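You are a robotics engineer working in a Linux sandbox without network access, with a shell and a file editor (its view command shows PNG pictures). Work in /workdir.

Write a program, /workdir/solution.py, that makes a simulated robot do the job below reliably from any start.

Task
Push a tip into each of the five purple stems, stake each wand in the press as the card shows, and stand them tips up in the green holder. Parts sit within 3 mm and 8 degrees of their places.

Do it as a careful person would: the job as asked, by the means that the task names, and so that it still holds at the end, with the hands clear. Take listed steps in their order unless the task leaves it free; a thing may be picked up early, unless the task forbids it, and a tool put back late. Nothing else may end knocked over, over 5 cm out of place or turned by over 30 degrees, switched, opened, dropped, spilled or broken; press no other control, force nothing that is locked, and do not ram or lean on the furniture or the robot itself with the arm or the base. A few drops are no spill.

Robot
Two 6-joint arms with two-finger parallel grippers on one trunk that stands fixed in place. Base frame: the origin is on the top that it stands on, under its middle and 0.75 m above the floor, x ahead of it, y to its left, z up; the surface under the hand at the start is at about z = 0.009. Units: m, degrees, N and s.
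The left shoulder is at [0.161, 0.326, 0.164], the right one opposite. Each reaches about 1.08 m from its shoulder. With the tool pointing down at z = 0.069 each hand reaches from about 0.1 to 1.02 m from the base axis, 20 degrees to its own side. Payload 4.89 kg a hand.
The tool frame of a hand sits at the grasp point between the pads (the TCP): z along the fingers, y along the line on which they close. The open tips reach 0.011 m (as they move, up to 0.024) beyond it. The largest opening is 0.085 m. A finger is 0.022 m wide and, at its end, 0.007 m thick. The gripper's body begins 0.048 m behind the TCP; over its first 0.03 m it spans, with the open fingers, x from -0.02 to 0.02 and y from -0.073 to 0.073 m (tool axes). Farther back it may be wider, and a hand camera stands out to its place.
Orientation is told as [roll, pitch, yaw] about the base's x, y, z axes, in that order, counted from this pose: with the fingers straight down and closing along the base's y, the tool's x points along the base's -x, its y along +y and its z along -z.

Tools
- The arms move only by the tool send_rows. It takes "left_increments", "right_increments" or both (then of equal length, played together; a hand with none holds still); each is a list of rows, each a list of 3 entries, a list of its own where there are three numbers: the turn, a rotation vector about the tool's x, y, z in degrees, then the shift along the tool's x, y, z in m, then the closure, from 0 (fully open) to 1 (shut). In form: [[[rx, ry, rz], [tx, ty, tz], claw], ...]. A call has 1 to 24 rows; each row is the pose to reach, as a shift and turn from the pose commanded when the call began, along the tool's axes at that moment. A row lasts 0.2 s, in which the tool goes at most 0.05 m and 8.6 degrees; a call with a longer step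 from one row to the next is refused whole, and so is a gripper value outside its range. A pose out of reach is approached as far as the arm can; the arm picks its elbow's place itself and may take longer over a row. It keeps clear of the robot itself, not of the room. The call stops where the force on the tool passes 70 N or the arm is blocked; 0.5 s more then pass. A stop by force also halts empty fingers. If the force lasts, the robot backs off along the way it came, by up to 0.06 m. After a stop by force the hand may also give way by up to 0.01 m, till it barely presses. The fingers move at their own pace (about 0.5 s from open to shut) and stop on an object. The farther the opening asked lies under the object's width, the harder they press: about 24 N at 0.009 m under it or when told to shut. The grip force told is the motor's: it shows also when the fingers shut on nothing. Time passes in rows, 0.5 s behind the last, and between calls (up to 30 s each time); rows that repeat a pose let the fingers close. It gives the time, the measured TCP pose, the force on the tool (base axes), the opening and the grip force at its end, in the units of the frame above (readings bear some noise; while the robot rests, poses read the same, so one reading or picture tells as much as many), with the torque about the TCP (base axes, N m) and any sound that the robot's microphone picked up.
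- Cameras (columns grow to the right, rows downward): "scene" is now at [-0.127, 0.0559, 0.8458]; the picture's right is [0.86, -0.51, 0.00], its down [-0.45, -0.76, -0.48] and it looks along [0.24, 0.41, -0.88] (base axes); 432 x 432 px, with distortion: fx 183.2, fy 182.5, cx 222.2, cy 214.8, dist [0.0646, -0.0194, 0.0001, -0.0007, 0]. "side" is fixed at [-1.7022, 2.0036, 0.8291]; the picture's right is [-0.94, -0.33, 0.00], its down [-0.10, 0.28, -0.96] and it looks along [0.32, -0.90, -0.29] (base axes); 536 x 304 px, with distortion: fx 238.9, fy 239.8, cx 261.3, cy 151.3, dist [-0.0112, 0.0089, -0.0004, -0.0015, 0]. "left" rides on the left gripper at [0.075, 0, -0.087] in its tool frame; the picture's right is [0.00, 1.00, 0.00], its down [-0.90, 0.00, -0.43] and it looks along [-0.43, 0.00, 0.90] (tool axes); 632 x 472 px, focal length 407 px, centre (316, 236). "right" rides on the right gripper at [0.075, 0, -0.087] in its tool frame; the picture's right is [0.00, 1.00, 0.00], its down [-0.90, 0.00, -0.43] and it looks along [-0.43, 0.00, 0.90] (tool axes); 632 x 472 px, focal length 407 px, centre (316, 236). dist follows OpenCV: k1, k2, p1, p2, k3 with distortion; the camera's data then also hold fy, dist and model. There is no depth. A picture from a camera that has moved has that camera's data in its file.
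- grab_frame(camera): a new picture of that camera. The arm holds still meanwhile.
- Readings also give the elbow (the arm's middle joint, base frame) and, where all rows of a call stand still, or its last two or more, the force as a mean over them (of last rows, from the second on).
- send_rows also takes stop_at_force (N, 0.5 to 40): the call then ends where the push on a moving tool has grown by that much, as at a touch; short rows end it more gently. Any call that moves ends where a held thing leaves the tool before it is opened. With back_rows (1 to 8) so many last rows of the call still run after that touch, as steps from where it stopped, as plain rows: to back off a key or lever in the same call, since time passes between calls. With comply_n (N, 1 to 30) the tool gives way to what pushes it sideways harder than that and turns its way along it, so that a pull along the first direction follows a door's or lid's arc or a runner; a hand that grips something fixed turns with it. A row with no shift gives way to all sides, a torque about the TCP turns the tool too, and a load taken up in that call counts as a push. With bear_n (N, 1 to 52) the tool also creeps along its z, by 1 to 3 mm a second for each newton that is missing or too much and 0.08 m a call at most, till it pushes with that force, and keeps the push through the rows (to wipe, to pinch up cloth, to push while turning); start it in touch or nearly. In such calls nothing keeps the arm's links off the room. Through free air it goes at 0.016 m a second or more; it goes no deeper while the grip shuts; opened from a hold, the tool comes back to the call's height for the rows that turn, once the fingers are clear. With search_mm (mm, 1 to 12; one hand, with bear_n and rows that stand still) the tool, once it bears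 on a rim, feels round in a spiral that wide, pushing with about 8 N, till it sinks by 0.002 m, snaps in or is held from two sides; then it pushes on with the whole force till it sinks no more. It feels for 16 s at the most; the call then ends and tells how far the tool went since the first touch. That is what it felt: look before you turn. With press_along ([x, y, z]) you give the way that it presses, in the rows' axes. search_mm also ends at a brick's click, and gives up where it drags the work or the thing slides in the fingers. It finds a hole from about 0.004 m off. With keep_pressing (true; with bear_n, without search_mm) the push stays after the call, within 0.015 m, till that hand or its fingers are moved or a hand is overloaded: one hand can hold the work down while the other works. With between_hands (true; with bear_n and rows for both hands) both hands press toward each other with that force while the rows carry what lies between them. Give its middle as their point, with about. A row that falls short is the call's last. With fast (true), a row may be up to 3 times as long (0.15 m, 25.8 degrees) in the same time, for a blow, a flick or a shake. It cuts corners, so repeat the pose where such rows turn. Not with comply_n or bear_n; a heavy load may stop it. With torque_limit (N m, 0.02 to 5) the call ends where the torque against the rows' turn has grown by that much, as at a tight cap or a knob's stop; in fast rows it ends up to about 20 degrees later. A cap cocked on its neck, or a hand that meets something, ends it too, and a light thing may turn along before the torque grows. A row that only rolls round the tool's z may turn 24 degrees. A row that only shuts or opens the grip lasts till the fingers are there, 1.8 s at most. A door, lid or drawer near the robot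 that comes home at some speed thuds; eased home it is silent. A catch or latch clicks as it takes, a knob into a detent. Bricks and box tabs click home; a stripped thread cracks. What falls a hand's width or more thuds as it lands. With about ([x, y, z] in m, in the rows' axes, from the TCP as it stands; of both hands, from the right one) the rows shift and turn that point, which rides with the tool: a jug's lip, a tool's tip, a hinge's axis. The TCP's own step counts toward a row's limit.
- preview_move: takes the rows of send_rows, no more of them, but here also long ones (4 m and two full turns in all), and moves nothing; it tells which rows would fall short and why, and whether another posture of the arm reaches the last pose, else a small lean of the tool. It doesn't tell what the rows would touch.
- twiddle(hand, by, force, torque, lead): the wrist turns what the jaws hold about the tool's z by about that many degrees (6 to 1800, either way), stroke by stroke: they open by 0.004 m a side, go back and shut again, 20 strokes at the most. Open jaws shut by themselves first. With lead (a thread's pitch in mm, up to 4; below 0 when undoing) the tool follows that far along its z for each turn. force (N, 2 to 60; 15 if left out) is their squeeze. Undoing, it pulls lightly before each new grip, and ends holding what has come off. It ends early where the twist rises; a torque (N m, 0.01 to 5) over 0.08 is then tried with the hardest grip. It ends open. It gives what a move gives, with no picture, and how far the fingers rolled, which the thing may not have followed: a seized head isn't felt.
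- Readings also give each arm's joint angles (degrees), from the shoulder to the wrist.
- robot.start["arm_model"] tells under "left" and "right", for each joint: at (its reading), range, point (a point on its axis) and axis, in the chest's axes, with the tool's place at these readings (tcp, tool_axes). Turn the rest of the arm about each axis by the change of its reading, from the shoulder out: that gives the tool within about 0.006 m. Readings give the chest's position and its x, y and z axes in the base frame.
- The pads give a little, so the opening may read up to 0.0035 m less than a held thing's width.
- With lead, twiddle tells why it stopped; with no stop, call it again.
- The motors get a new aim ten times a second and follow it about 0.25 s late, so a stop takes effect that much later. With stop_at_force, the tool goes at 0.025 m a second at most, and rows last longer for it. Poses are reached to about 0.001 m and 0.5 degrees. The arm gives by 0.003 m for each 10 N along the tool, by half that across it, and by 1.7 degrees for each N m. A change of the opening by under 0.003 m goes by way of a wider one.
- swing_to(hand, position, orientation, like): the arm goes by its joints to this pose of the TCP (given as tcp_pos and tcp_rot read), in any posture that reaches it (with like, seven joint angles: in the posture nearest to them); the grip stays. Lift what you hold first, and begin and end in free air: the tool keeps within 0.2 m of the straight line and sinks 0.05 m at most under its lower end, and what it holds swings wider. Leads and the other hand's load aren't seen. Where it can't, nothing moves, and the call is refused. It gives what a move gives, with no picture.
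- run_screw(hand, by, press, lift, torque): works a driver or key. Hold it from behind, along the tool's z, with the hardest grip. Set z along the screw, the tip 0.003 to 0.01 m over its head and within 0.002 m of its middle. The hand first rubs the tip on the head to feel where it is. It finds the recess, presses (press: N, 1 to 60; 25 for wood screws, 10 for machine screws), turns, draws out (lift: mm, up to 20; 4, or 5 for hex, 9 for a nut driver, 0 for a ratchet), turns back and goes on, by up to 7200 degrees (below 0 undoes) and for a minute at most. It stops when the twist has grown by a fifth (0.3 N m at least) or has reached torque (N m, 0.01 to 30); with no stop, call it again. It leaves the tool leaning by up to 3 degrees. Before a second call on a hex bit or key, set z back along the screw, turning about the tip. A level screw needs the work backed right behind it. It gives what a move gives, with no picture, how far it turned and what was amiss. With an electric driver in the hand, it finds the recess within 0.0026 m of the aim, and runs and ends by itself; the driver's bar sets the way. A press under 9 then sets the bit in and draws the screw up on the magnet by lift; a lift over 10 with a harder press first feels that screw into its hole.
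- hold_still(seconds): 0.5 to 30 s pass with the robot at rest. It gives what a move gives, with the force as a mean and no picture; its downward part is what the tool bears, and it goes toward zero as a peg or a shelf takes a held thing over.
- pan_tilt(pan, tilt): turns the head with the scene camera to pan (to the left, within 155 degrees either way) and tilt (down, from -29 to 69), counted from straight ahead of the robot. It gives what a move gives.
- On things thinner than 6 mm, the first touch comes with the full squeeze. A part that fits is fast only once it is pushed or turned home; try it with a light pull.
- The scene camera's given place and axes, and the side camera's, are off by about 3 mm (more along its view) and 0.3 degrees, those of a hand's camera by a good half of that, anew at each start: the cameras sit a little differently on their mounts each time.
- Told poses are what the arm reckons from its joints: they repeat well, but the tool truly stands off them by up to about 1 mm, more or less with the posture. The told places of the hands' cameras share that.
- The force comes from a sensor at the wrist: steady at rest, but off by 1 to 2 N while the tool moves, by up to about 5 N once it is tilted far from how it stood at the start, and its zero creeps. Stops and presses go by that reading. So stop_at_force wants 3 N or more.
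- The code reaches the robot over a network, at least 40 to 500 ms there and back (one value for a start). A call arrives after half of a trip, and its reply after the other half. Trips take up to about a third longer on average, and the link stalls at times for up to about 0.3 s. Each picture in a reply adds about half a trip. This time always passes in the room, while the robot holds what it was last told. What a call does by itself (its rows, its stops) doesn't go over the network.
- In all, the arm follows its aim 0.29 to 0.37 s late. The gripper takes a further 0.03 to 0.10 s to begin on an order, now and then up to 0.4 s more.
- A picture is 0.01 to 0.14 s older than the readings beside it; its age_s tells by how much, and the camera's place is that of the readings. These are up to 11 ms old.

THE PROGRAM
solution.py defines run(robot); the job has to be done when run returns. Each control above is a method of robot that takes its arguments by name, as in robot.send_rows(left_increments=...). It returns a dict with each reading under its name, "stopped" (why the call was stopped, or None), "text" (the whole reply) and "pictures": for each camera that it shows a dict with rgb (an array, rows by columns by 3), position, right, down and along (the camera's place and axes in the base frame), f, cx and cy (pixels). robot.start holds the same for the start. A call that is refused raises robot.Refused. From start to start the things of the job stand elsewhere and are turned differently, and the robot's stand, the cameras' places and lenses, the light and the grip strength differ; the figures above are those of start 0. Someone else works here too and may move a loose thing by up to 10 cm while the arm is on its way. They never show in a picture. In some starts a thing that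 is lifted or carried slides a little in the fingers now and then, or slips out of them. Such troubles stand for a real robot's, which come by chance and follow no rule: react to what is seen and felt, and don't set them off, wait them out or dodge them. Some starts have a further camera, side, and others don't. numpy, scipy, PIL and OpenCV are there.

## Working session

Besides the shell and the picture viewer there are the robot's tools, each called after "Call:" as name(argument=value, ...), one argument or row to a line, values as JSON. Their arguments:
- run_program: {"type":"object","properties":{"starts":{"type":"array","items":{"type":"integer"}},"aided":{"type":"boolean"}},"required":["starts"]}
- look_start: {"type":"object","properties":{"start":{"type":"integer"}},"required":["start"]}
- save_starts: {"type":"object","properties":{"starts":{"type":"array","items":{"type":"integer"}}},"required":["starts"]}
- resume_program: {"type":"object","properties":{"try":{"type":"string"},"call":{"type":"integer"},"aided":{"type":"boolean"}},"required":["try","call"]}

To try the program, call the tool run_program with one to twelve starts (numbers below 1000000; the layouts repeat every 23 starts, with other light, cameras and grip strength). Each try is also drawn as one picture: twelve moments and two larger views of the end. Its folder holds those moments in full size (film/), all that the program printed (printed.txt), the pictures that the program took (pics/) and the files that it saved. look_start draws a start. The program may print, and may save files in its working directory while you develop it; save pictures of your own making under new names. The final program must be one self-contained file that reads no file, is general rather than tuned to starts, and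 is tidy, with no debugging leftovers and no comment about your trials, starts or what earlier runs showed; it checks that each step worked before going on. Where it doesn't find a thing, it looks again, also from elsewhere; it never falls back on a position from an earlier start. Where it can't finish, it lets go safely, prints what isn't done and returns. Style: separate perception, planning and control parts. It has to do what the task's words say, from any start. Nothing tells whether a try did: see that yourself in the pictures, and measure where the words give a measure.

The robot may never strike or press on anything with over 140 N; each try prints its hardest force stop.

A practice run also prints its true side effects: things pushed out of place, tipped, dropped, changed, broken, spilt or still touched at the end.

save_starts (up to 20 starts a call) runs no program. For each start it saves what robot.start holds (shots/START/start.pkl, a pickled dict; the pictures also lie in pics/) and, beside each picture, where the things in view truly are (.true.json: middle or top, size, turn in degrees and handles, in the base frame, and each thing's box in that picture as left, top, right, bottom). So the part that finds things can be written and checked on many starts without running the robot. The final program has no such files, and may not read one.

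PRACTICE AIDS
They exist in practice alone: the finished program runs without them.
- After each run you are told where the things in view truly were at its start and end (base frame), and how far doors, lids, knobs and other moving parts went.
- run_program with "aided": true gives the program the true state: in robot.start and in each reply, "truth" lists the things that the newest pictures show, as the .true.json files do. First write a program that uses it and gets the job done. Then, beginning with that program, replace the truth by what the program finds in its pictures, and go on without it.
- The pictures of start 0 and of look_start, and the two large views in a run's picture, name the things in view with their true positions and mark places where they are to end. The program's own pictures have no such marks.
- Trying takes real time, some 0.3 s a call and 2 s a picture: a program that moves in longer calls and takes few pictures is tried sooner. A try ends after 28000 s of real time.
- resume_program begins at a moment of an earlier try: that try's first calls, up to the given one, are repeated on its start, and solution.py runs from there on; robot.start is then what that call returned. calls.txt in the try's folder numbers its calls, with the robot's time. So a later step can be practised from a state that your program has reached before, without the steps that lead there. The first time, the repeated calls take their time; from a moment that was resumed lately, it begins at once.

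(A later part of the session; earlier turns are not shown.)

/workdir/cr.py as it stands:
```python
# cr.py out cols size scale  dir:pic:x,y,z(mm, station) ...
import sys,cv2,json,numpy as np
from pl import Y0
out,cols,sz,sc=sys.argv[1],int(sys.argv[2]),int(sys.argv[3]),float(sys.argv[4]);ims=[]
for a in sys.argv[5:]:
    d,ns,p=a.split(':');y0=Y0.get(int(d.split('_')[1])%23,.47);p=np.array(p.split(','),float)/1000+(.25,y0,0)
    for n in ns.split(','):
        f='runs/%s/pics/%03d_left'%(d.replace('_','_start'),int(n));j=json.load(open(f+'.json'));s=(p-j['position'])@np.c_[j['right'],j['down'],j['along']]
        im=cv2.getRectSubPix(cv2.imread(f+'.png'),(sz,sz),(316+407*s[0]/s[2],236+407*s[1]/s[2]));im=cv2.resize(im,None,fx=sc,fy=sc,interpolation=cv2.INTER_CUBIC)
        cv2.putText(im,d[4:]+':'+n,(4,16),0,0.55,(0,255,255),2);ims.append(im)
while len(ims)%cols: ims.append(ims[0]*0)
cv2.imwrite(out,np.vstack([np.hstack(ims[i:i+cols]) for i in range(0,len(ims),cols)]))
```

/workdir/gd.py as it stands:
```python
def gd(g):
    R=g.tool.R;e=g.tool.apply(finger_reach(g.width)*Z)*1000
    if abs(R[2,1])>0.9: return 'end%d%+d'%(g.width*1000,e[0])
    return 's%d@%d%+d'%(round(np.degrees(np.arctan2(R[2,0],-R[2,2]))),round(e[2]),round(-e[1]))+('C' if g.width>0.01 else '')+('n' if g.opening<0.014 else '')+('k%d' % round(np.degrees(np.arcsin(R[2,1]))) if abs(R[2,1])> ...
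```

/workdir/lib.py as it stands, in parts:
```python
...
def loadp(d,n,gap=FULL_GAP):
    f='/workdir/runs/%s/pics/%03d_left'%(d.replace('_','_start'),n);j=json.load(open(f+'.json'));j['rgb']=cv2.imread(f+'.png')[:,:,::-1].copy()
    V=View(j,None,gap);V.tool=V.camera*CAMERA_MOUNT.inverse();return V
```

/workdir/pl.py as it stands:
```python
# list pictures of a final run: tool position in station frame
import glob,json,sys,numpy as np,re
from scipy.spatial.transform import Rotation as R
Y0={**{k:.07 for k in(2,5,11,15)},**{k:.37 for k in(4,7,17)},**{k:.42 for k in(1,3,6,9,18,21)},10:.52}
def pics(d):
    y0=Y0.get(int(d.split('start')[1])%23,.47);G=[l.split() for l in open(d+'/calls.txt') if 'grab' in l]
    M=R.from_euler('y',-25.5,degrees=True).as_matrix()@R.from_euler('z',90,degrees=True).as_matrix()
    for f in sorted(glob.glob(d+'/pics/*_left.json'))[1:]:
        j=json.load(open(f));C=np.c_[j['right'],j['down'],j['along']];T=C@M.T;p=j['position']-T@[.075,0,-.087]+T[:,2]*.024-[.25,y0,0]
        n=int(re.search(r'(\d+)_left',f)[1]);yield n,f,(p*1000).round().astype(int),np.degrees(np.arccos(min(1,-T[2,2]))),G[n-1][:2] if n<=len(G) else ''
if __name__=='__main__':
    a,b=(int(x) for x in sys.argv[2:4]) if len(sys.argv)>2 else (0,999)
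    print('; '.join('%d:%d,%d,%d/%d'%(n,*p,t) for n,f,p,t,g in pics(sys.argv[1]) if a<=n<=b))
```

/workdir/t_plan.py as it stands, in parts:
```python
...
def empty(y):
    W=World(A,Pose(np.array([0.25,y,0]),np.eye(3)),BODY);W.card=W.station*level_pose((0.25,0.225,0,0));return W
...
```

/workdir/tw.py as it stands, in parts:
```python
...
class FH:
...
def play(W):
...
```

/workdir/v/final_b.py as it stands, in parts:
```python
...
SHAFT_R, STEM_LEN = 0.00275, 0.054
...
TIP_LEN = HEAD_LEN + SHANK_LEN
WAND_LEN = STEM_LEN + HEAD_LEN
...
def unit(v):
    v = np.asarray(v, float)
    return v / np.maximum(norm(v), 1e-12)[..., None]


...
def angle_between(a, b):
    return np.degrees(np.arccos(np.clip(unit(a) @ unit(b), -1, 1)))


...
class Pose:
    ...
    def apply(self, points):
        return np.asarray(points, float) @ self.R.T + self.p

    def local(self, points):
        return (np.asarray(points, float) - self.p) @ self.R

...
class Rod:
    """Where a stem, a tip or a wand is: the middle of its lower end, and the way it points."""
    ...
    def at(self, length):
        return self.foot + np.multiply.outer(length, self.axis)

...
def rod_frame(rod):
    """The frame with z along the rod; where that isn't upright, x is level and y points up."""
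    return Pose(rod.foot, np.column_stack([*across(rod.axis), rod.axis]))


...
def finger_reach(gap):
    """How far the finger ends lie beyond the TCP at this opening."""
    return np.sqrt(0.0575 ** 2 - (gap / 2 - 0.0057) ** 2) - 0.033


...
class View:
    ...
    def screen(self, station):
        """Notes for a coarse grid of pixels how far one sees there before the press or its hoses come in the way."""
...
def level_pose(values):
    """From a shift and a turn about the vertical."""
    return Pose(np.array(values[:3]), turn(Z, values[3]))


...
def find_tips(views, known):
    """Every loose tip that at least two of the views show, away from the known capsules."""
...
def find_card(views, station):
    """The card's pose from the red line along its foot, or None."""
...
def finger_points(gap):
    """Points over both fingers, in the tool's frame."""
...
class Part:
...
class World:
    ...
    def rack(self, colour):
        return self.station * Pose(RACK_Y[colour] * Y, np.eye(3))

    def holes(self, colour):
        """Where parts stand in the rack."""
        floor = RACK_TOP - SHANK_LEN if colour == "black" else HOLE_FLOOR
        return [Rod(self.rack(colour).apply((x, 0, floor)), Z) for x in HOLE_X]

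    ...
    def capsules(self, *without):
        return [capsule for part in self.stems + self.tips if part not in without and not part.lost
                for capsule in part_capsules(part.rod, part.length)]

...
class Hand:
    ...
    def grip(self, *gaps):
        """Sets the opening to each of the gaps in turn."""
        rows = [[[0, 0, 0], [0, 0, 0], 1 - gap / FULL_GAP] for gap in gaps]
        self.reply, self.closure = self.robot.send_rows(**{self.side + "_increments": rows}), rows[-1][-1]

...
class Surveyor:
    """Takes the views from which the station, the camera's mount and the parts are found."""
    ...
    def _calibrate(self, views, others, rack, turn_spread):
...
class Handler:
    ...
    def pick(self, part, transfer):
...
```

```bash
cd /workdir && cat > r117.py <<'E'
from t_plan import *
def rebuild(d,y0,ns,g):
    W=empty(y0);S=Surveyor.__new__(Surveyor);S.world=W
    class M: pass
    S.mover=M();views=[loadp(d,n) for n in ns];green=[loadp(d,g)]
    S._calibrate(views,green,W.rack('yellow'),0.02);W.card=find_card(views,W.station) or W.card
    return W,S.mover.mount
def look(d,ns,W,m):
    vs=[loadp(d,n) for n in ns]
    for v in vs: v.camera=v.tool*m
    return [v.screen(W.station) for v in vs]
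if __name__=='__main__':
    d='052_117';W,m=rebuild(d,0.07,(13,15,18,22,25),10);print(W.station.p,W.station.local(W.card.p))
    W.stems=[Part(h,WAND_LEN) for h in W.holes('yellow')];W.stems[4].length=STEM_LEN;out=[]
    for ns in [(307,309,311),(334,337,340),(359,363,366),(388,390,394),(410,412,414),(431,433,437),(454,457,460),(476,478,480),(505,507,510),(535,537,540)]:
        vs=look(d,ns,W,m);T=find_tips(vs,W.body+W.capsules())
        print(ns,[((W.station.local(t.at(0.014))*1000).round(1),t.axis.round(2)) for t in T]);out.append((ns,[(t.foot,t.axis) for t in T],(vs[-1].tool.p,vs[-1].tool.R)))
    pickle.dump(((W.station.p,W.station.R),(W.card.p,W.card.R),(m.p,m.R),out),open('r117.pkl','wb'))
E
python3 r117.py
```

```text
[0.251  0.0705 0.    ] [0.236  0.2161 0.    ]
(307, 309, 311) [(array([161.1, 306.1,   2.9]), array([-0.98,  0.2 ,  0.  ]))]
(334, 337, 340) [(array([198.3, 298.2,   2.9]), array([-0.01,  1.  ,  0.  ]))]
(359, 363, 366) [(array([195.5, 299.2,   2.9]), array([0.01, 1.  , 0.  ]))]
(388, 390, 394) [(array([140.4, 167.2,   2.9]), array([-0.72, -0.69,  0.  ])), (array([ 6.6, 58.4, 54.5]), array([ 0.09, -0.99,  0.07]))]
(410, 412, 414) [(array([140.8, 166.6,   2.9]), array([-0.72, -0.69,  0.  ]))]
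(431, 433, 437) [(array([141.2, 165.1,   2.9]), array([-0.64, -0.77,  0.  ]))]
(454, 457, 460) [(array([136.7, 168.7,   2.9]), array([-0.67, -0.74,  0.  ]))]
(476, 478, 480) []
(505, 507, 510) [(array([134.1, 164.8,   2.9]), array([-0.4 , -0.92,  0.  ]))]
(535, 537, 540) [(array([133.4, 165.4,   2.9]), array([-0.42, -0.91,  0.  ]))]
```

```bash
cd /workdir && for s in 111 112 114; do echo == $s; python3 pl.py runs/052_start$s; done; cat t_drop.py
```

```text
== 111
8:59,-267,108/0; 12:26,299,180/0; 14:33,315,90/16; 17:29,343,161/0; 21:69,299,153/0; 24:49,268,153/0; 27:48,230,119/10; 29:61,260,113/4; 32:52,195,113/4; 35:48,370,118/10; 37:61,399,112/4; 40:52,336,113/4; 43:-91,230,118/10; 45:-88,264,113/4; 48:-88,195,113/4; 51:-92,370,118/10; 53:-87,404,113/4; 56:-88,335,113/4; 59:188,229,118/10; 63:192,264,113/4; 67:192,195,113/4; 70:-16,355,118/10; 72:-12,389,112/4; 75:-12,320,113/4; 79:39,225,81/0; 86:-25,284,71/0; 98:-24,284,93/0; 101:211,397,81/0; 108:17,285,71/0; 113:18,284,95/0; 116:187,307,81/0; 123:187,306,67/0; 126:175,341,113/4; 129:219,288,112/4; 133:186,356,62/46; 141:186,355,46/46; 143:132,324,113/4; 146:196,348,113/4; 150:-88,398,80/0; 158:60,285,70/0; 163:60,284,93/0; 165:66,391,81/0; 172:101,285,70/0; 177:101,284,94/0; 180:180,362,61/45; 189:162,322,118/10; 192:194,307,113/4; 194:129,330,113/4; 197:221,371,54/44; 204:144,284,70/45; 209:145,284,93/45; 227:26,242,119/10; 229:-8,233,113/4; 232:57,257,113/4; 242:-24,285,98/0; 258:19,285,98/0; 277:60,284,98/0; 297:102,285,98/0; 313:143,286,98/0; 323:146,278,76/69; 331:-32,14,92/21; 333:-32,15,60/21; 344:-30,15,84/21; 346:-30,14,87/30; 354:-27,-285,55/59; 370:-27,-286,78/59; 373:102,278,76/69; 380:-33,15,91/22; 382:-33,14,60/22; 394:-29,15,84/22; 396:-30,16,87/29; 403:15,-286,54/59; 408:15,-286,77/59; 412:59,278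,76/69; 419:-33,15,91/21; 428:-135,272,119/10; 430:-167,265,112/4; 433:-102,289,112/4; 436:-123,300,54/44; 443:145,283,71/45; 449:145,283,93/44; 453:145,279,76/69; 460:-33,15,91/22; 462:-33,15,60/22; 473:-31,14,85/21; 475:-31,17,87/29; 483:57,-286,54/59; 488:56,-287,79/59; 491:18,279,76/69; 498:-33,15,91/22; 501:-32,14,60/22; 513:-30,14,85/22; 515:-35,13,90/35; 522:102,-285,52/54; 527:101,-285,75/54; 531:-25,279,76/69; 538:-33,15,91/21; 540:-33,15,60/21; 551:-29,14,84/22; 553:-36,13,91/45; 561:144,-285,51/44; 566:143,-286,74/44; 570:94,-227,151/9; 572:26,-226,151/9
== 112
8:60,-272,107/0; 12:29,294,180/0; 14:36,310,91/16; 17:33,339,162/0; 21:72,294,153/0; 24:52,264,153/0; 30:212,306,54/35; 39:-24,285,70/54; 67:-24,285,93/54; 71:-76,417,55/44; 80:20,284,71/45; 86:20,284,94/45; 89:-24,406,82/0; 96:61,286,71/0; 102:61,285,94/0; 104:231,362,82/0; 111:102,286,71/0; 117:103,285,95/0; 119:114,230,82/0; 126:145,285,71/0; 132:144,286,94/0; 155:-18,279,119/10; 157:8,304,113/4; 159:-37,251,113/4; 162:47,225,120/10; 164:72,249,112/4; 166:28,196,113/4; 169:-93,225,119/10; 171:-67,249,113/4; 173:-112,196,113/4; 176:47,365,119/10; 178:72,389,113/4; 180:28,335,113/4; 183:-93,365,119/10; 185:-68,389,113/4; 187:-112,336,113/4; 197:-24,285,98/0; 214:18,286,98/0; 228:60,286,98/0; 244:102,285,99/0; 269:-17,301,118/10; 271:8,324,113/4; 273:-36,271,114/4; 276:47,365,118/10; 278:72,389,113/4; 280:27,335,112/4; 282:47,225,119/10; 284:72,249,112/4; 287:28,196,113/4; 289:-93,365,119/10; 291:-68,388,113/4; 293:-112,335,113/4; 315:-23,296,118/10; 317:7,281,113/4; 319:-57,304,113/4; 321:37,362,118/10; 323:68,347,112/4; 326:3,371,112/4; 350:-116,293,119/10; 353:-144,317,113/4; 357:-90,269,113/4; 371:144,285,105/89; 382:143,279,76/70; 389:-31,15,91/22; 391:-31,15,60/22; 405:-29,15,84/21; 407:-30,17,87/30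; 414:-26,-285,54/60; 420:-26,-285,78/60; 423:103,278,76/70; 430:-32,15,91/21; 432:-32,15,60/21; 445:-29,15,85/21; 447:-30,17,87/29; 454:16,-286,55/60; 459:15,-285,77/60; 462:62,279,76/70; 470:-32,15,91/21; 472:-32,15,60/21; 486:-29,15,85/21; 488:-30,17,87/29; 496:58,-285,54/59; 501:57,-285,76/59; 504:20,280,76/69; 511:-32,16,91/22; 513:-32,16,60/22; 529:-29,15,85/22; 531:-34,17,90/34; 540:100,-293,119/10; 542:130,-308,113/4; 544:67,-285,112/4; 548:62,-216,58/0; 549:62,-216,58/0; 565:-132,205,116/0; 568:-156,224,113/4; 570:-121,169,113/4; 573:-172,219,55/44; 580:-173,219,40/44; 582:-191,187,113/4; 585:-127,210,113/4; 588:-181,232,57/55; 597:104,-282,72/34; 602:104,-282,93/34; 606:-19,282,77/70; 613:-31,15,91/21; 615:-32,15,60/21; 628:-29,15,84/21; 630:-36,15,91/45; 637:145,-284,51/45; 642:145,-284,74/44; 646:95,-226,151/9; 648:27,-225,152/9
== 114
7:65,-268,108/0; 11:32,297,180/0; 13:39,314,91/16; 16:35,342,162/0; 20:75,298,153/0; 23:54,267,153/0; 27:-96,224,81/0; 35:-24,284,71/0; 41:-23,284,94/0; 44:217,290,82/0; 52:18,284,71/0; 59:18,284,94/0; 62:218,224,81/0; 69:61,283,71/0; 75:60,284,94/0; 78:-83,386,81/0; 86:102,283,71/0; 92:103,284,94/0; 94:-6,405,82/0; 101:144,283,71/0; 109:144,284,94/0; 119:-23,284,99/0; 140:19,284,98/0; 158:61,284,97/0; 178:103,284,98/0; 194:145,284,98/0; 206:145,278,76/69; 214:-32,13,91/22; 216:-32,13,60/22; 229:-30,13,84/22; 231:-30,15,87/29; 239:-27,-286,54/60; 247:-27,-285,77/60; 250:104,278,77/70; 258:-32,13,91/21; 260:-32,14,60/21; 275:-29,14,84/21; 277:-31,16,87/29; 284:14,-287,54/60; 290:15,-286,78/59; 293:62,278,77/69; 302:24,98,118/10; 305:20,134,113/4; 308:29,63,113/4; 310:49,69,119/10; 314:43,105,113/4; 317:52,34,113/4; 320:-47,99,188/0; 322:-88,104,113/4; 325:49,229,119/10; 327:61,259,113/4; 329:52,195,112/4; 333:120,249,59/13; 334:120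,249,59/13; 345:-39,239,119/10; 347:-15,262,113/4; 349:-59,210,113/4; 353:-23,252,58/0; 354:-23,252,58/0; 367:-133,236,119/10; 369:-102,221,113/4; 372:-166,243,112/4; 375:-131,280,56/45; 383:-124,251,118/10; 387:-151,274,113/4; 390:-98,226,113/4; 393:-149,267,51/5; 394:-149,267,51/5; 408:-160,252,119/10; 411:-196,243,113/4; 414:-131,267,112/4; 417:-160,280,56/44; 425:143,284,71/44; 436:142,285,94/45; 440:145,277,76/69; 447:-32,14,90/21; 449:-32,13,60/21; 462:-30,14,84/22; 464:-32,13,87/29; 471:57,-287,54/60; 477:57,-286,77/60; 480:20,279,76/69; 487:-32,14,91/21; 489:-32,14,60/21; 502:-29,14,83/21; 504:-36,16,90/34; 513:99,-278,119/10; 515:66,-287,113/4; 517:131,-263,113/4; 521:103,-185,54/35; 531:-139,247,119/10; 533:-136,282,113/4; 535:-135,214,113/4; 539:-115,221,49/0; 540:-115,221,49/0; 553:-124,218,119/10; 555:-99,242,113/4; 557:-143,190,113/4; 560:-130,260,56/44; 568:101,-288,70/44; 573:101,-288,93/45; 577:-18,281,76/69; 584:-32,14,91/21; 586:-32,14,60/21; 599:-29,15,84/21; 601:-36,13,91/44; 608:144,-285,51/44; 613:144,-284,74/44; 617:94,-227,152/9; 619:26,-227,152/9
# offline coverage of dropped parts: python3 t_drop.py kind a b
from t_plan import *
def profile(length):
    s=np.arange(0,length+1e-6,0.001)
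    if length==TIP_LEN: return s,np.interp(s,[0,0.006,0.0061,0.015,0.021,0.028],[0.0012,0.0012,0.0021,0.0027,0.0023,0.0012]),0.016
    return s,np.where(s<=CAP_LEN+1e-6,CAP_R,SHAFT_R),0.016
def rest(W,g,length,c):
    ob=W.obstacles();low=ob.boxes[(ob.boxes[:,5]<=0.0225)]
    a=heading(g.uniform(0,360));s,r,com=profile(length);xy=W.station.local(c)+np.outer(s-com,a)
    dx=np.maximum(np.maximum(low[:,0]-xy[:,:1],xy[:,:1]-low[:,1]),0);dy=np.maximum(np.maximum(low[:,2]-xy[:,1:2],xy[:,1:2]-low[:,3]),0)
    need=np.where((dx==0)&(dy==0),low[:,5],0).max(1)+r
    sl=np.r_[0,np.linspace(-0.8,0.8,161)];z=(need-sl[:,None]*(s-com)).max(1)+1e-6*abs(sl);k=z.argmin()
    if abs(sl[k])>0.7: return None
    ax=unit(a+sl[k]*Z);rod=Rod(np.r_[c[:2],z[k]]-com*ax,ax)
    F=rod_frame(rod);P=np.concatenate([F.apply(drum(rr,ss,ss)[:36:3]) for ss,rr in zip(s[::2],r[::2])])
    return rod if ob.distance(P).min()>-0.0012 and norm((P-A.base)[:,:2]).min()>0.075 and W.station.local(rod.at(com))[1]<0.425 else None
def case(kind,seed):
    g=np.random.default_rng(seed);W=empty(g.choice([0.07,0.37,0.42,0.42,0.47,0.47,0.52]));H=W.holes('yellow');T=W.holes('black')
    W.card=W.station*level_pose((0.25+g.uniform(-0.02,0.03),0.225,0,g.uniform(-4,4)))
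    n=g.integers(0,5)
    if kind=='stem': W.stems=[Part(H[i],STEM_LEN) for i in g.permutation(5)[:4]];W.tips=[Part(h,TIP_LEN) for h in T];L=STEM_LEN
    if kind=='tip': W.stems=[Part(H[i],WAND_LEN if i<4 else STEM_LEN) for i in range(5)];L=TIP_LEN
    if kind=='wand': W.stems=[Part(H[i],WAND_LEN) for i in range(n)]+[Part(h,WAND_LEN,True) for h in W.holes('green')[:4-n]];L=WAND_LEN
    while True:
        if kind=='stem': c=np.r_[g.normal(0.06,0.10),g.normal(0.29,0.075),0]
        if kind=='tip': c=np.r_[g.uniform(-0.03,0.15)+g.normal(0,0.025),g.normal(0.32,0.04),0]
        if kind=='wand': c=np.r_[g.normal(0.0,0.06),g.uniform(-0.28,0.32),0]
        rod=rest(W,g,L,W.station.apply(c))
        if rod: break
    p=Part(rod,L);(W.tips if kind=='tip' else W.stems).append(p);return W,p
CUR=Pose(np.array([0.35,0.6,0.3]),TOOL_DOWN)
def solve(W,p):
    goal=W.tipping([s for s in W.stems if s.length==STEM_LEN][0]) if p.length==TIP_LEN else W.standing(W.free_holes('yellow',p))
    return W.plan(CUR,p,goal) or W.plan_freeing(CUR,p,goal)
def ways(W,p,t):
    above=raised(t.pick,HOVER,t.approach)
    if not Planner(A,W.obstacles(),t.grip.opening).way(CUR,above): return 'NOWAY1'
    P=Planner(A,W.obstacles(p),t.grip.width,part_capsules(p.rod.moved(t.pick.inverse()),p.length))
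    least=min(P.load_room(t.pick),0)-0.001;e=[t.pick]+list(itertools.takewhile(lambda q:P.load_room(q)>least,(raised(t.pick,r,t.approach) for r in (0.002,0.005,0.009,0.014,0.022,0.03))))
    return '' if P.way(e[-1],raised(t.place,0.03)) else 'NOWAY2'
if __name__=='__main__':
  for kind in sys.argv[1].split(','):
    for s in (range(int(sys.argv[2]),int(sys.argv[3])) if len(sys.argv)>3 else eval(sys.argv[2])):
        W,p=case(kind,s);t0=time.time();t=solve(W,p);late=''
        if t is None or ways(W,p,t):
            keep=[q for q in W.stems if q is p or q.staked]
            if kind=='tip': keep=[Part(max(W.holes('yellow'),key=lambda h:norm(h.foot-p.rod.foot)),STEM_LEN)]
            if kind=='stem': W.tips=W.tips[-1:]
            if len(keep)<len(W.stems): W.stems=keep;t=solve(W,p);late='LATE'
        print(kind,s,W.station.p[1],(W.station.local(p.rod.foot)*1000).round().astype(int),p.rod.axis.round(2),late,'FREE' if t and t.grip.frees else '',desc(W,t),'SLANT' if t and t.approach is not Z else '',ways(W,p,t) if t else '','%.0fs'%(time.time()-t0),flush=True)
```

```bash
cd /workdir && python3 cr.py m.png 5 150 2 052_112:155,157,159,176,183,269,271,273,276,289,315,317,319,321:-20,300,10 052_112:350:-116,293,3; python3 - <<'E'
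from r117 import *
d='052_112';W,m=rebuild(d,0.47,(12,14,17,21,24),8);print(W.station.p,W.station.local(W.card.p))
W.stems=[Part(h,STEM_LEN) for h in W.holes('yellow')]
for ns in [(155,157,159),(162,164,166),(169,171,173),(176,178,180),(183,185,187),(269,271,273),(276,278,280),(282,284,287),(289,291,293),(315,317,319),(321,323,326),(350,353,357)]:
    if ns[0]==269:
        for s in W.stems[:4]: s.length=WAND_LEN
    vs=look(d,ns,W,m);T=find_tips(vs,W.body+W.capsules())
    print(ns,[((W.station.local(t.at(0.014))*1000).round(1),t.axis.round(2)) for t in T])
E
```

```text
[ 0.2501  0.4705 -0.0003] [0.2679 0.2212 0.    ]
(155, 157, 159) []
(162, 164, 166) []
(169, 171, 173) []
(176, 178, 180) [(array([ 60.2, 355.1,  27.5]), array([ 0.01,  0.01, -1.  ]))]
(183, 185, 187) [(array([-37.6, 307.1,   3.2]), array([-0.99,  0.1 ,  0.  ]))]
(269, 271, 273) []
(276, 278, 280) []
(282, 284, 287) []
(289, 291, 293) [(array([-34.3, 307.5,   3.2]), array([-0.96,  0.27,  0.  ]))]
(315, 317, 319) []
(321, 323, 326) [(array([-28.7, 308.8,   3.2]), array([-0.91,  0.41,  0.  ]))]
(350, 353, 357) [(array([-180.3,  290.7,    3.2]), array([ 0.64, -0.77,  0.  ]))]
```

View /workdir/m.png

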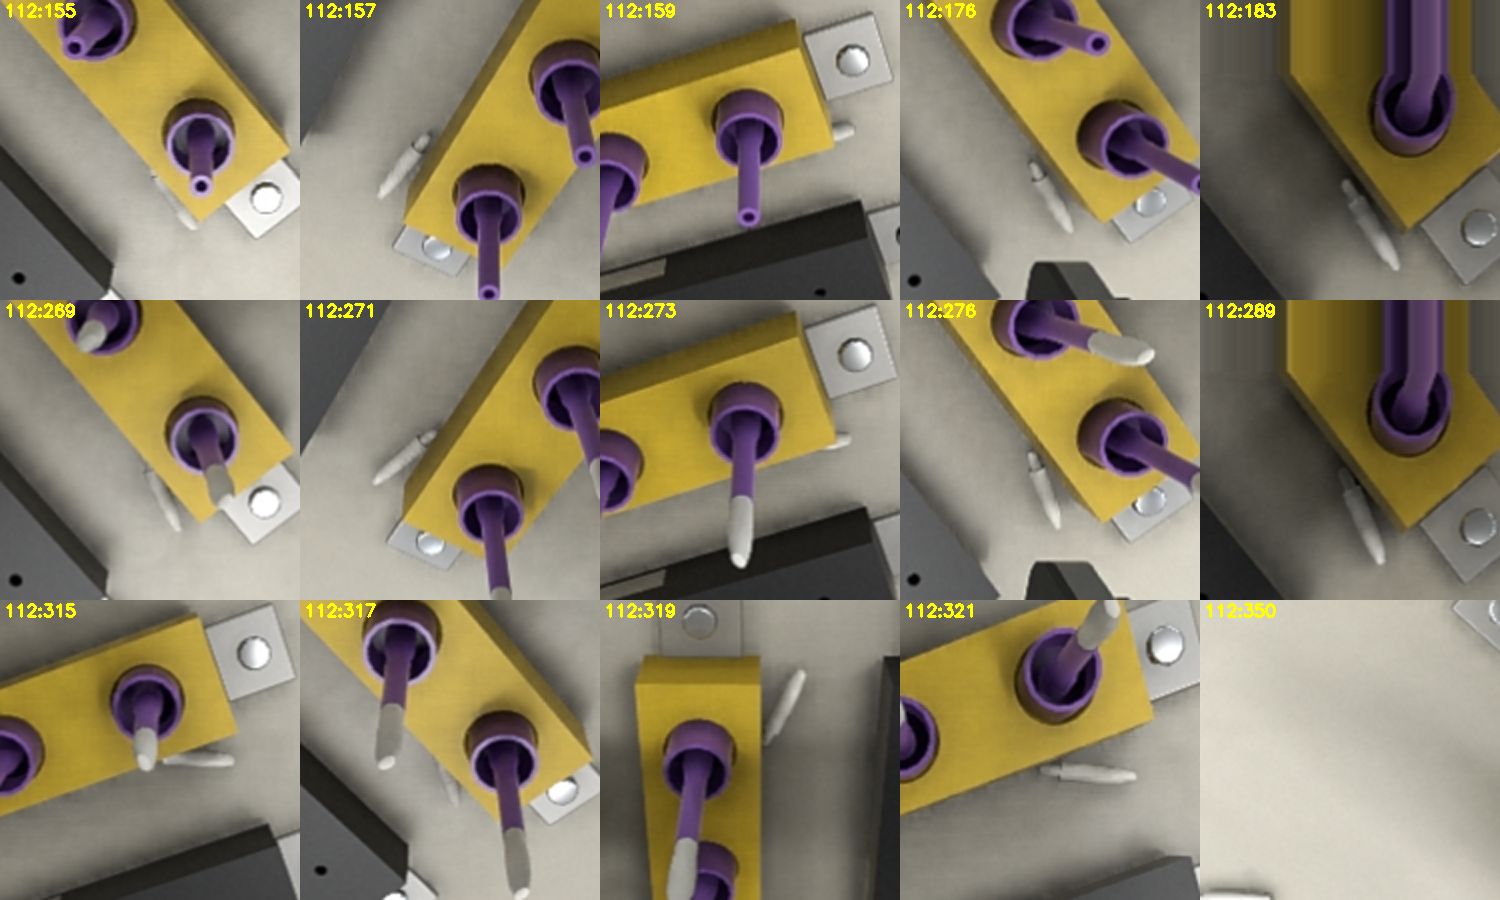

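```bash
cd /workdir && cat > x.py <<'E'
from tw import *
import tw
def gd2(t,p):
    R=t.pick.R;e=t.pick.apply(finger_reach(t.grip.width)*Z);F=rod_frame(p.rod)
    return '%s end%s w%.1f o%.1f tilt%.0f low%.1f'%(gd(t.grip),(F.local(e)*1000).round(1),t.grip.width*1e3,t.grip.opening*1e3,angle_between(R[:,2],-Z),1e3*t.pick.apply(finger_points(t.grip.opening))[:,2].min())
class F2(FH):
    def lay_aside(s,p,t): s.out.append('[%s -> %s]'%(gd2(t,p),(s.W.station.local(t.target.foot)*1e3).round()));FH.lay_aside(s,p,t)
    def fish(s,p,t): s.out.append('[%s]'%gd2(t,p));FH.fish(s,p,t)
tw.FH=F2
C=[(0.07,236,(161.1,306.1),(-.98,.2)),(0.07,236,(198.3,298.2),(0,1)),(0.07,236,(195.5,299.2),(0,1)),(0.07,236,(140.4,167.2),(-.72,-.69)),(0.07,236,(133.4,165.4),(-.42,-.91)),
 (0.47,268,(-37.6,307.1),(-.99,.1)),(0.47,268,(-34.3,307.5),(-.96,.27)),(0.47,268,(-28.7,308.8),(-.91,.41))]
def mk(k):
    y,cx,c,a=C[k];W=empty(y);W.card=W.station*level_pose((cx/1e3,0.218,0,0));W.stems=[Part(h,WAND_LEN) for h in W.holes('yellow')];W.stems[4].length=STEM_LEN
    a=unit(np.r_[a,0]);W.tips=[Part(Rod(W.station.apply(np.r_[c,2.9]/1e3)-0.014*a,a),TIP_LEN)];return W
if __name__=='__main__':
  for k in eval(sys.argv[1]): print(k,C[k][2],play(mk(k)),flush=True)
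E
(timeout 200 python3 x.py 0,1,2,5,6,7 & timeout 200 python3 x.py 3, ; wait)
```

```text
0 (161.1, 306.1) [end27-9 end[-9.8 -1.2 14. ] w28.0 o35.0 tilt0 low2.3 -> [200. 285.   4.]] aside end27-9 c2.9  2s, PUSH s75@19-1 c1.7  0s,
1 (198.3, 298.2) PUSH s75@19-1 c1.6  0s,
2 (195.5, 299.2) PUSH s75@19-1 c1.6  0s,
5 (-37.6, 307.1) [end28-9 end[-9.7 -1.2 15.7] w28.5 o35.5 tilt0 low2.3 -> [-122.  287.    4.]] aside end28-9 c3.2  2s, PUSH s90@20+1 c1.4  0s,
6 (-34.3, 307.5) [end28-9 end[-9.2 -1.2 17.4] w28.2 o35.2 tilt0 low2.3 -> [-122.  287.    4.]] aside end28-9 c3.4  2s, PUSH s90@20+1 c1.4  1s,
7 (-28.7, 308.8) [s-90@19+0Ck60 end[-8.5  0.  18.9] w26.9 o33.9 tilt0 low3.5 -> [-122.  287.    4.]] aside s-90@19+0Ck60 c3.6  2s, PUSH s90@20+1 c1.4  1s,
3 (140.4, 167.2) DE 2s, [s110@16-1nk3 end[ 0.4  1.3 16.2] w5.5 o12.0 tilt20 low0.4] fish 14s, DE 1s, [s-106@17-1k-43 end[ 5.5  0.8 16.5] w5.5 o34.0 tilt16 low1.5] fish 13s, DE 2s, [s111@11+0k64 end[ 7.6  0.1 11. ] w5.5 o48.0 tilt21 low1.5] fish 19s, [end28+9 end[ 8.8  3.9 12.3] w28.5 o35.5 tilt24 low1.1 -> [-130.   65.    4.]] aside end28+9 c4.7  1s, PUSH s90@20+1 c2.0  0s,
```

```bash
cd /workdir && for f in runs/04[5-9]_*/log.txt runs/050_*/log.txt; do awk -v f=$f '/ pick /{on=0} / pick /&&($0~/ s-?(90|85|75|65|55|45)@(19|20)[-+]/&&$0!~/C /||$0~/end2[0-9]/){on=1;print f": "substr($0,1,130);next} on&&/gap|PRINT|home/{print "      "substr($0,1,110)}' $f; done | head -120
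```

```text
runs/046_start11/log.txt:  371.3 pick [-0.052  0.331  0.008] [-0.15 -0.99  0.  ] end21-9 -> [-0.145  0.08   0.01 ] 4.87
       392.1    gap 0.0219 [-0.42  0.02  0.83] 41.8
runs/047_start22/log.txt:  459.8 pick [-0.143  0.324  0.003] [0.9  0.44 0.  ] s90@20+1 -> [0.144 0.284 0.059] 1.4
       483.8    gap 0.0051 [-0.02 -0.1  -0.02] 38.0
       507.4    home True [-0.65 -0.28 -0.84] [-2.2  2.5  4.8] heard: snap
runs/047_start25/log.txt:  259.1 pick [0.118 0.4   0.009] [ 0.9  -0.44  0.  ] end21+0 -> [0.2   0.355 0.01 ] 1.63
       285.4    gap 0.0208 [0.26 0.71 0.79] 36.9
runs/047_start28/log.txt: 1086.2 pick [0.19  0.136 0.009] [ 0.17 -0.99  0.  ] end21+0 -> [-0.145  0.08   0.01 ] 1.9
      1103.6    gap 0.0221 [-0.01  1.25  1.64] 39.8
runs/047_start28/log.txt: 1931.7 pick [-0.087  0.108  0.008] [ 0.63 -0.77  0.1 ] end21-5 -> [-0.145  0.08   0.01 ] 2.02
      1947.2    gap 0.0211 [0.13 1.09 0.75] 39.3
runs/050_start46/log.txt:  440.4 pick [0.021 0.357 0.023] [-0.87 -0.49  0.  ] s90@20+1 -> [0.018 0.285 0.059] 1.14
       458.3    gap 0.0053 [-0.08  0.21 -0.22] 26.7
       477.1    home True [ 0.01 -0.31 -0.44] [-3.9 -0.8  5.5] heard: snap
runs/050_start46/log.txt:  854.7 pick [0.145 0.182 0.009] [ 0.39 -0.92  0.  ] end21+5 -> [-0.13   0.225  0.01 ] 1.72
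       872.5    gap 0.0209 [-0.33  0.15 -0.06] 29.0
       878.5 PRINT Setback: the part slipped out of the fingers.
runs/050_start46/log.txt: 1187.0 pick [ 0.013 -0.125  0.098] [ 0.84 -0.49 -0.24] end21-9 -> [-0.152  0.187  0.01 ] 2.49
      1205.5    gap 0.022 [-0.38 -0.06  0.48] 28.7
      1212.1 PRINT Setback: the part slipped out of the fingers.
runs/050_start47/log.txt:  197.6 pick [0.159 0.148 0.009] [-0.91  0.41  0.  ] end21-5 -> [-0.13   0.265  0.01 ] 2.15
       224.5    gap 0.0207 [-0.08  0.51  0.34] 36.6
runs/050_start47/log.txt: 2081.8 pick [-0.009  0.153  0.065] [ 0.6  -0.2   0.78] s45@19-6 -> [0.144 0.284 0.059] 1.93
      2103.7 PRINT Setback: the fingers didn't get the part.
runs/050_start49/log.txt: 1190.0 pick [-0.128  0.277  0.009] [-0.81  0.53 -0.26] s-45@19-6 -> [0.102 0.285 0.059] 2.94
      1214.2 PRINT Setback: the fingers didn't get the part.
runs/050_start50/log.txt:  553.6 pick [0.042 0.328 0.003] [-0.96 -0.29  0.  ] end28+0 -> [-0.13   0.305  0.004] 3.77
       588.1    gap 0.0056 [ 0.33  0.14 -1.09] 38.1
runs/050_start50/log.txt:  622.7 pick [-0.119  0.313  0.012] [-0.85  0.42 -0.32] s-55@19-5 -> [0.101 0.284 0.059] 2.64
       650.3 PRINT Setback: the fingers didn't get the part.
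runs/050_start50/log.txt:  677.4 pick [-0.042  0.321  0.003] [-1.    0.09  0.  ] s90@20+1 -> [0.101 0.284 0.059] 1.26
       706.7 PRINT Setback: the fingers didn't get the part.
runs/050_start50/log.txt:  727.6 pick [-0.042  0.324  0.003] [-1.    0.09  0.  ] s-65@19-3 -> [0.101 0.284 0.059] 2.69
       753.5 PRINT Setback: the fingers didn't get the part.
runs/050_start50/log.txt:  769.7 pick [-0.038  0.33   0.003] [-0.99 -0.11  0.  ] s75@19-1 -> [0.101 0.284 0.059] 3.88
       793.1    gap 0.0051 [ 0.16  0.3  -0.24] 36.5
       830.0    home True [0.41 0.86 0.04] [-1.9  1.2  6.2] heard: snap
runs/050_start50/log.txt:  834.0 pick [0.004 0.309 0.003] [-1.    0.03  0.  ] end27-9 -> [-0.123  0.307  0.004] 3.28
       856.2    gap 0.028 [ 0.66 -0.39 -1.  ] 12.5
runs/050_start50/log.txt:  887.2 pick [-0.136  0.331  0.003] [ 0.51 -0.86  0.  ] s90@20+1 -> [0.144 0.285 0.059] 1.81
       913.0 PRINT Setback: the fingers didn't get the part.
      1685.7 PRINT Setback: no grip reaches a part.
runs/050_start53/log.txt:  328.0 pick [-0.065  0.427  0.003] [1.   0.04 0.  ] s90@20+1 -> [-0.024  0.286  0.059] 1.1
       348.7 PRINT Setback: the fingers didn't get the part.
runs/050_start53/log.txt:  488.3 pick [-0.066  0.424  0.003] [1.   0.04 0.  ] s-65@19-3 -> [0.144 0.284 0.059] 2.26
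       504.2 PRINT Setback: the fingers didn't get the part.
runs/050_start53/log.txt:  788.6 pick [ 0.191 -0.112  0.042] [-0.44  0.41  0.79] s55@19-5 -> [0.144 0.284 0.059] 1.59
       811.2 PRINT Setback: the fingers didn't get the part.
runs/050_start53/log.txt: 2282.9 pick [-0.053  0.258  0.009] [ 0.8  -0.61  0.  ] end21+9 -> [-0.122  0.307  0.01 ] 4.63
      2303.2    gap 0.022 [-0.93  0.64  0.68] 24.5
runs/050_start53/log.txt: 2449.6 pick [0.037 0.214 0.009] [-0.87  0.49  0.  ] end21-9 -> [-0.122  0.287  0.01 ] 1.82
      2466.5    gap 0.0208 [-0.05  0.23 -0.35] 24.9
runs/050_start56/log.txt: 1413.8 pick [-0.131  0.218 -0.001] [ 0.09 -0.91  0.4 ] s85@20+1 -> [0.143 0.284 0.059] 0.75
      1435.1 PRINT Setback: the fingers didn't get the part.
runs/050_start57/log.txt:  260.9 pick [-0.025  0.272  0.03 ] [-0.06  0.97 -0.22] end21+5 -> [-0.145  0.1    0.01 ] 2.06
       285.0    gap 0.0208 [ 0.04 -0.43  0.11] 37.7
       294.0 PRINT Setback: the part slipped out of the fingers.
runs/050_start57/log.txt: 2517.0 pick [-0.028 -0.274  0.029] [ 0.32 -0.92 -0.22] end21-5 -> [-0.167  0.053  0.01 ] 1.76
      2530.3    gap 0.0211 [-0.74  0.21  0.55] 37.9
      2543.5 PRINT Setback: the part slipped out of the fingers.
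runs/050_start57/log.txt: 2694.6 pick [ 0.067 -0.19   0.009] [ 0.98 -0.2   0.  ] end21-4 -> [-0.167  0.053  0.01 ] 3.07
      2712.2    gap 0.0211 [ 0.08 -0.19 -0.36] 37.5
runs/050_start57/log.txt: 3080.3 pick [-0.147  0.153  0.009] [-0.87  0.5   0.  ] end21+0 -> [-0.167  0.053  0.01 ] 1.82
      3100.2    gap 0.0208 [-0.12 -0.17 -0.09] 37.8
      3102.5 PRINT Setback: the part slipped out of the fingers.
runs/050_start58/log.txt:  158.9 pick [0.042 0.315 0.01 ] [-1.    0.03  0.  ] end21-5 -> [-0.147  0.253  0.01 ] 1.56
       176.5    gap 0.0208 [0.37 0.13 0.24] 33.6
runs/050_start58/log.txt:  554.2 pick [0.04  0.31  0.003] [-0.98  0.17  0.  ] end28-9 -> [-0.122  0.287  0.004] 2.89
       583.8 PRINT Setback: the fingers didn't get the part.
runs/050_start58/log.txt:  682.1 pick [-0.124  0.305  0.003] [-0.34  0.94  0.  ] s-65@19-3 -> [0.102 0.285 0.059] 2.13
       702.0 PRINT Setback: the fingers didn't get the part.
runs/050_start58/log.txt:  716.3 pick [-0.124  0.304  0.003] [-0.34  0.94  0.  ] s90@20+1 -> [0.102 0.285 0.059] 2.31
       736.3    gap 0.0052 [ 0.16  0.16 -0.42] 31.0
       758.2    home True [-0.18  0.09  0.05] [-1.5  6.5  4.9] heard: snap
runs/050_start58/log.txt:  761.5 pick [0.019 0.308 0.003] [ 0.99 -0.11  0.  ] end28+9 -> [-0.122  0.287  0.004] 4.46
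       783.6    gap 0.028 [ 0.22  0.07 -1.26] 8.8
runs/050_start58/log.txt:  825.9 pick [-0.13   0.282  0.003] [-0.5   0.87  0.  ] s90@20+1 -> [0.143 0.286 0.059] 1.44
       852.5 PRINT Setback: the fingers didn't get the part.
runs/050_start58/log.txt:  868.8 pick [-0.13   0.282  0.003] [-0.51  0.86  0.  ] s-65@19-3 -> [0.143 0.286 0.059] 2.28
       890.7 PRINT Setback: the fingers didn't get the part.
runs/050_start58/log.txt:  905.4 pick [-0.131  0.282  0.003] [-0.51  0.86  0.  ] s75@19-1 -> [0.143 0.286 0.059] 3.72
       929.9 PRINT Setback: the fingers didn't get the part.
runs/050_start58/log.txt:  949.0 pick [-0.131  0.281  0.003] [-0.52  0.85  0.  ] s-45@19-6 -> [0.143 0.286 0.059] 4.23
       970.3 PRINT Setback: the fingers didn't get the part.
runs/050_start58/log.txt: 1096.7 pick [-0.123  0.288  0.003] [0. 1. 0.] s90@20+1 -> [0.143 0.286 0.059] 2.86
      1117.2 PRINT Setback: the fingers didn't get the part.
runs/050_start58/log.txt: 1133.0 pick [-0.132  0.287  0.003] [-0.02  1.    0.  ] s-65@19-3 -> [0.143 0.286 0.059] 3.53
      1152.3 PRINT Setback: the fingers didn't get the part.
runs/050_start58/log.txt: 1166.8 pick [-0.125  0.282  0.003] [-0.1   0.99  0.  ] s-75@19-1 -> [0.143 0.286 0.059] 5.08
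      1186.0 PRINT Setback: the fingers didn't get the part.
runs/050_start58/log.txt: 1200.1 pick [-0.125  0.282  0.003] [-0.14  0.99  0.  ] s-45@19-6 -> [0.143 0.286 0.059] 6.49
      1223.2 PRINT Setback: the fingers didn't get the part.
runs/050_start58/log.txt: 1248.3 pick [-0.125  0.281  0.003] [-0.15  0.99  0.  ] s-75@19-1 -> [0.143 0.286 0.059] 8.64
      1268.8 PRINT Setback: the fingers didn't get the part.
runs/050_start58/log.txt: 1289.2 pick [-0.125  0.281  0.003] [-0.16  0.99  0.  ] s-45@19-6 -> [0.143 0.286 0.059] 10.26
      1310.7 PRINT Setback: the fingers didn't get the part.
runs/050_start58/log.txt: 1326.0 pick [-0.098  0.259  0.003] [-0.75  0.66  0.  ] s90@20+1 -> [0.143 0.286 0.059] 2.02
      1349.6 PRINT Setback: the fingers didn't get the part.
runs/050_start58/log.txt: 1368.3 pick [-0.097  0.262  0.003] [-0.75  0.66  0.  ] s-75@19-1 -> [0.143 0.286 0.059] 3.91
      1386.2    gap 0.0052 [-0.15 -0.07 -0.84] 31.5
      1422.1    home True [-0.25  1.14 -0.66] [-0.3  5.   5.8] 
      1426.1 PRINT Setback: the part slipped out of the fingers.
      1484.2 PRINT Setback: no grip reaches a part.
runs/050_start58/log.txt: 1545.7 pick [0.069 0.314 0.003] [ 0.93 -0.36  0.  ] end28+9 -> [-0.122  0.307  0.004] 3.54
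      1572.7    gap 0.0164 [-0.27  2.91 -0.69] 11.3
      1574.4 PRINT Setback: the part slipped out of the fingers.
runs/050_start58/log.txt: 1596.0 pick [0.078 0.315 0.003] [ 0.93 -0.36  0.  ] end28+9 -> [-0.122  0.307  0.004] 3.79
      1631.1    gap 0.0164 [-0.28  2.48 -0.99] 10.7
      1632.9 PRINT Setback: the part slipped out of the fingers.
runs/050_start58/log.txt: 1670.8 pick [0.109 0.305 0.003] [-0.98  0.22  0.  ] end28-9 -> [-0.122  0.287  0.004] 5.24
      1691.7    gap 0.028 [-0.15 -0.56 -2.96] 9.1
runs/050_start58/log.txt: 1720.6 pick [-0.132  0.315  0.003] [ 0.44 -0.9   0.  ] s75@19-1 -> [0.144 0.286 0.06 ] 4.14
      1738.7    gap 0.0052 [ 0.14  0.37 -0.64] 31.1
      1770.3    home True [ 0.07  0.13 -1.02] [-1.5  5.5  4.6] heard: snap
runs/050_start60/log.txt: 1730.1 pick [0.109 0.176 0.009] [-0.98 -0.2   0.  ] end21+9 -> [-0.13   0.225  0.01 ] 3.54
      1749.0    gap 0.0208 [-0.19 -0.34  0.01] 36.8
runs/050_start62/log.txt:  474.1 pick [0.05  0.384 0.023] [ 0.04 -1.    0.  ] s90@20+1 -> [0.06  0.285 0.059] 0.96
       496.3 PRINT Setback: the fingers didn't get the part.
runs/050_start62/log.txt:  658.6 pick [0.053 0.383 0.023] [ 0.04 -1.    0.  ] s-65@19-3 -> [0.102 0.285 0.059] 2.29
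       681.0 PRINT Setback: the fingers didn't get the part.
```

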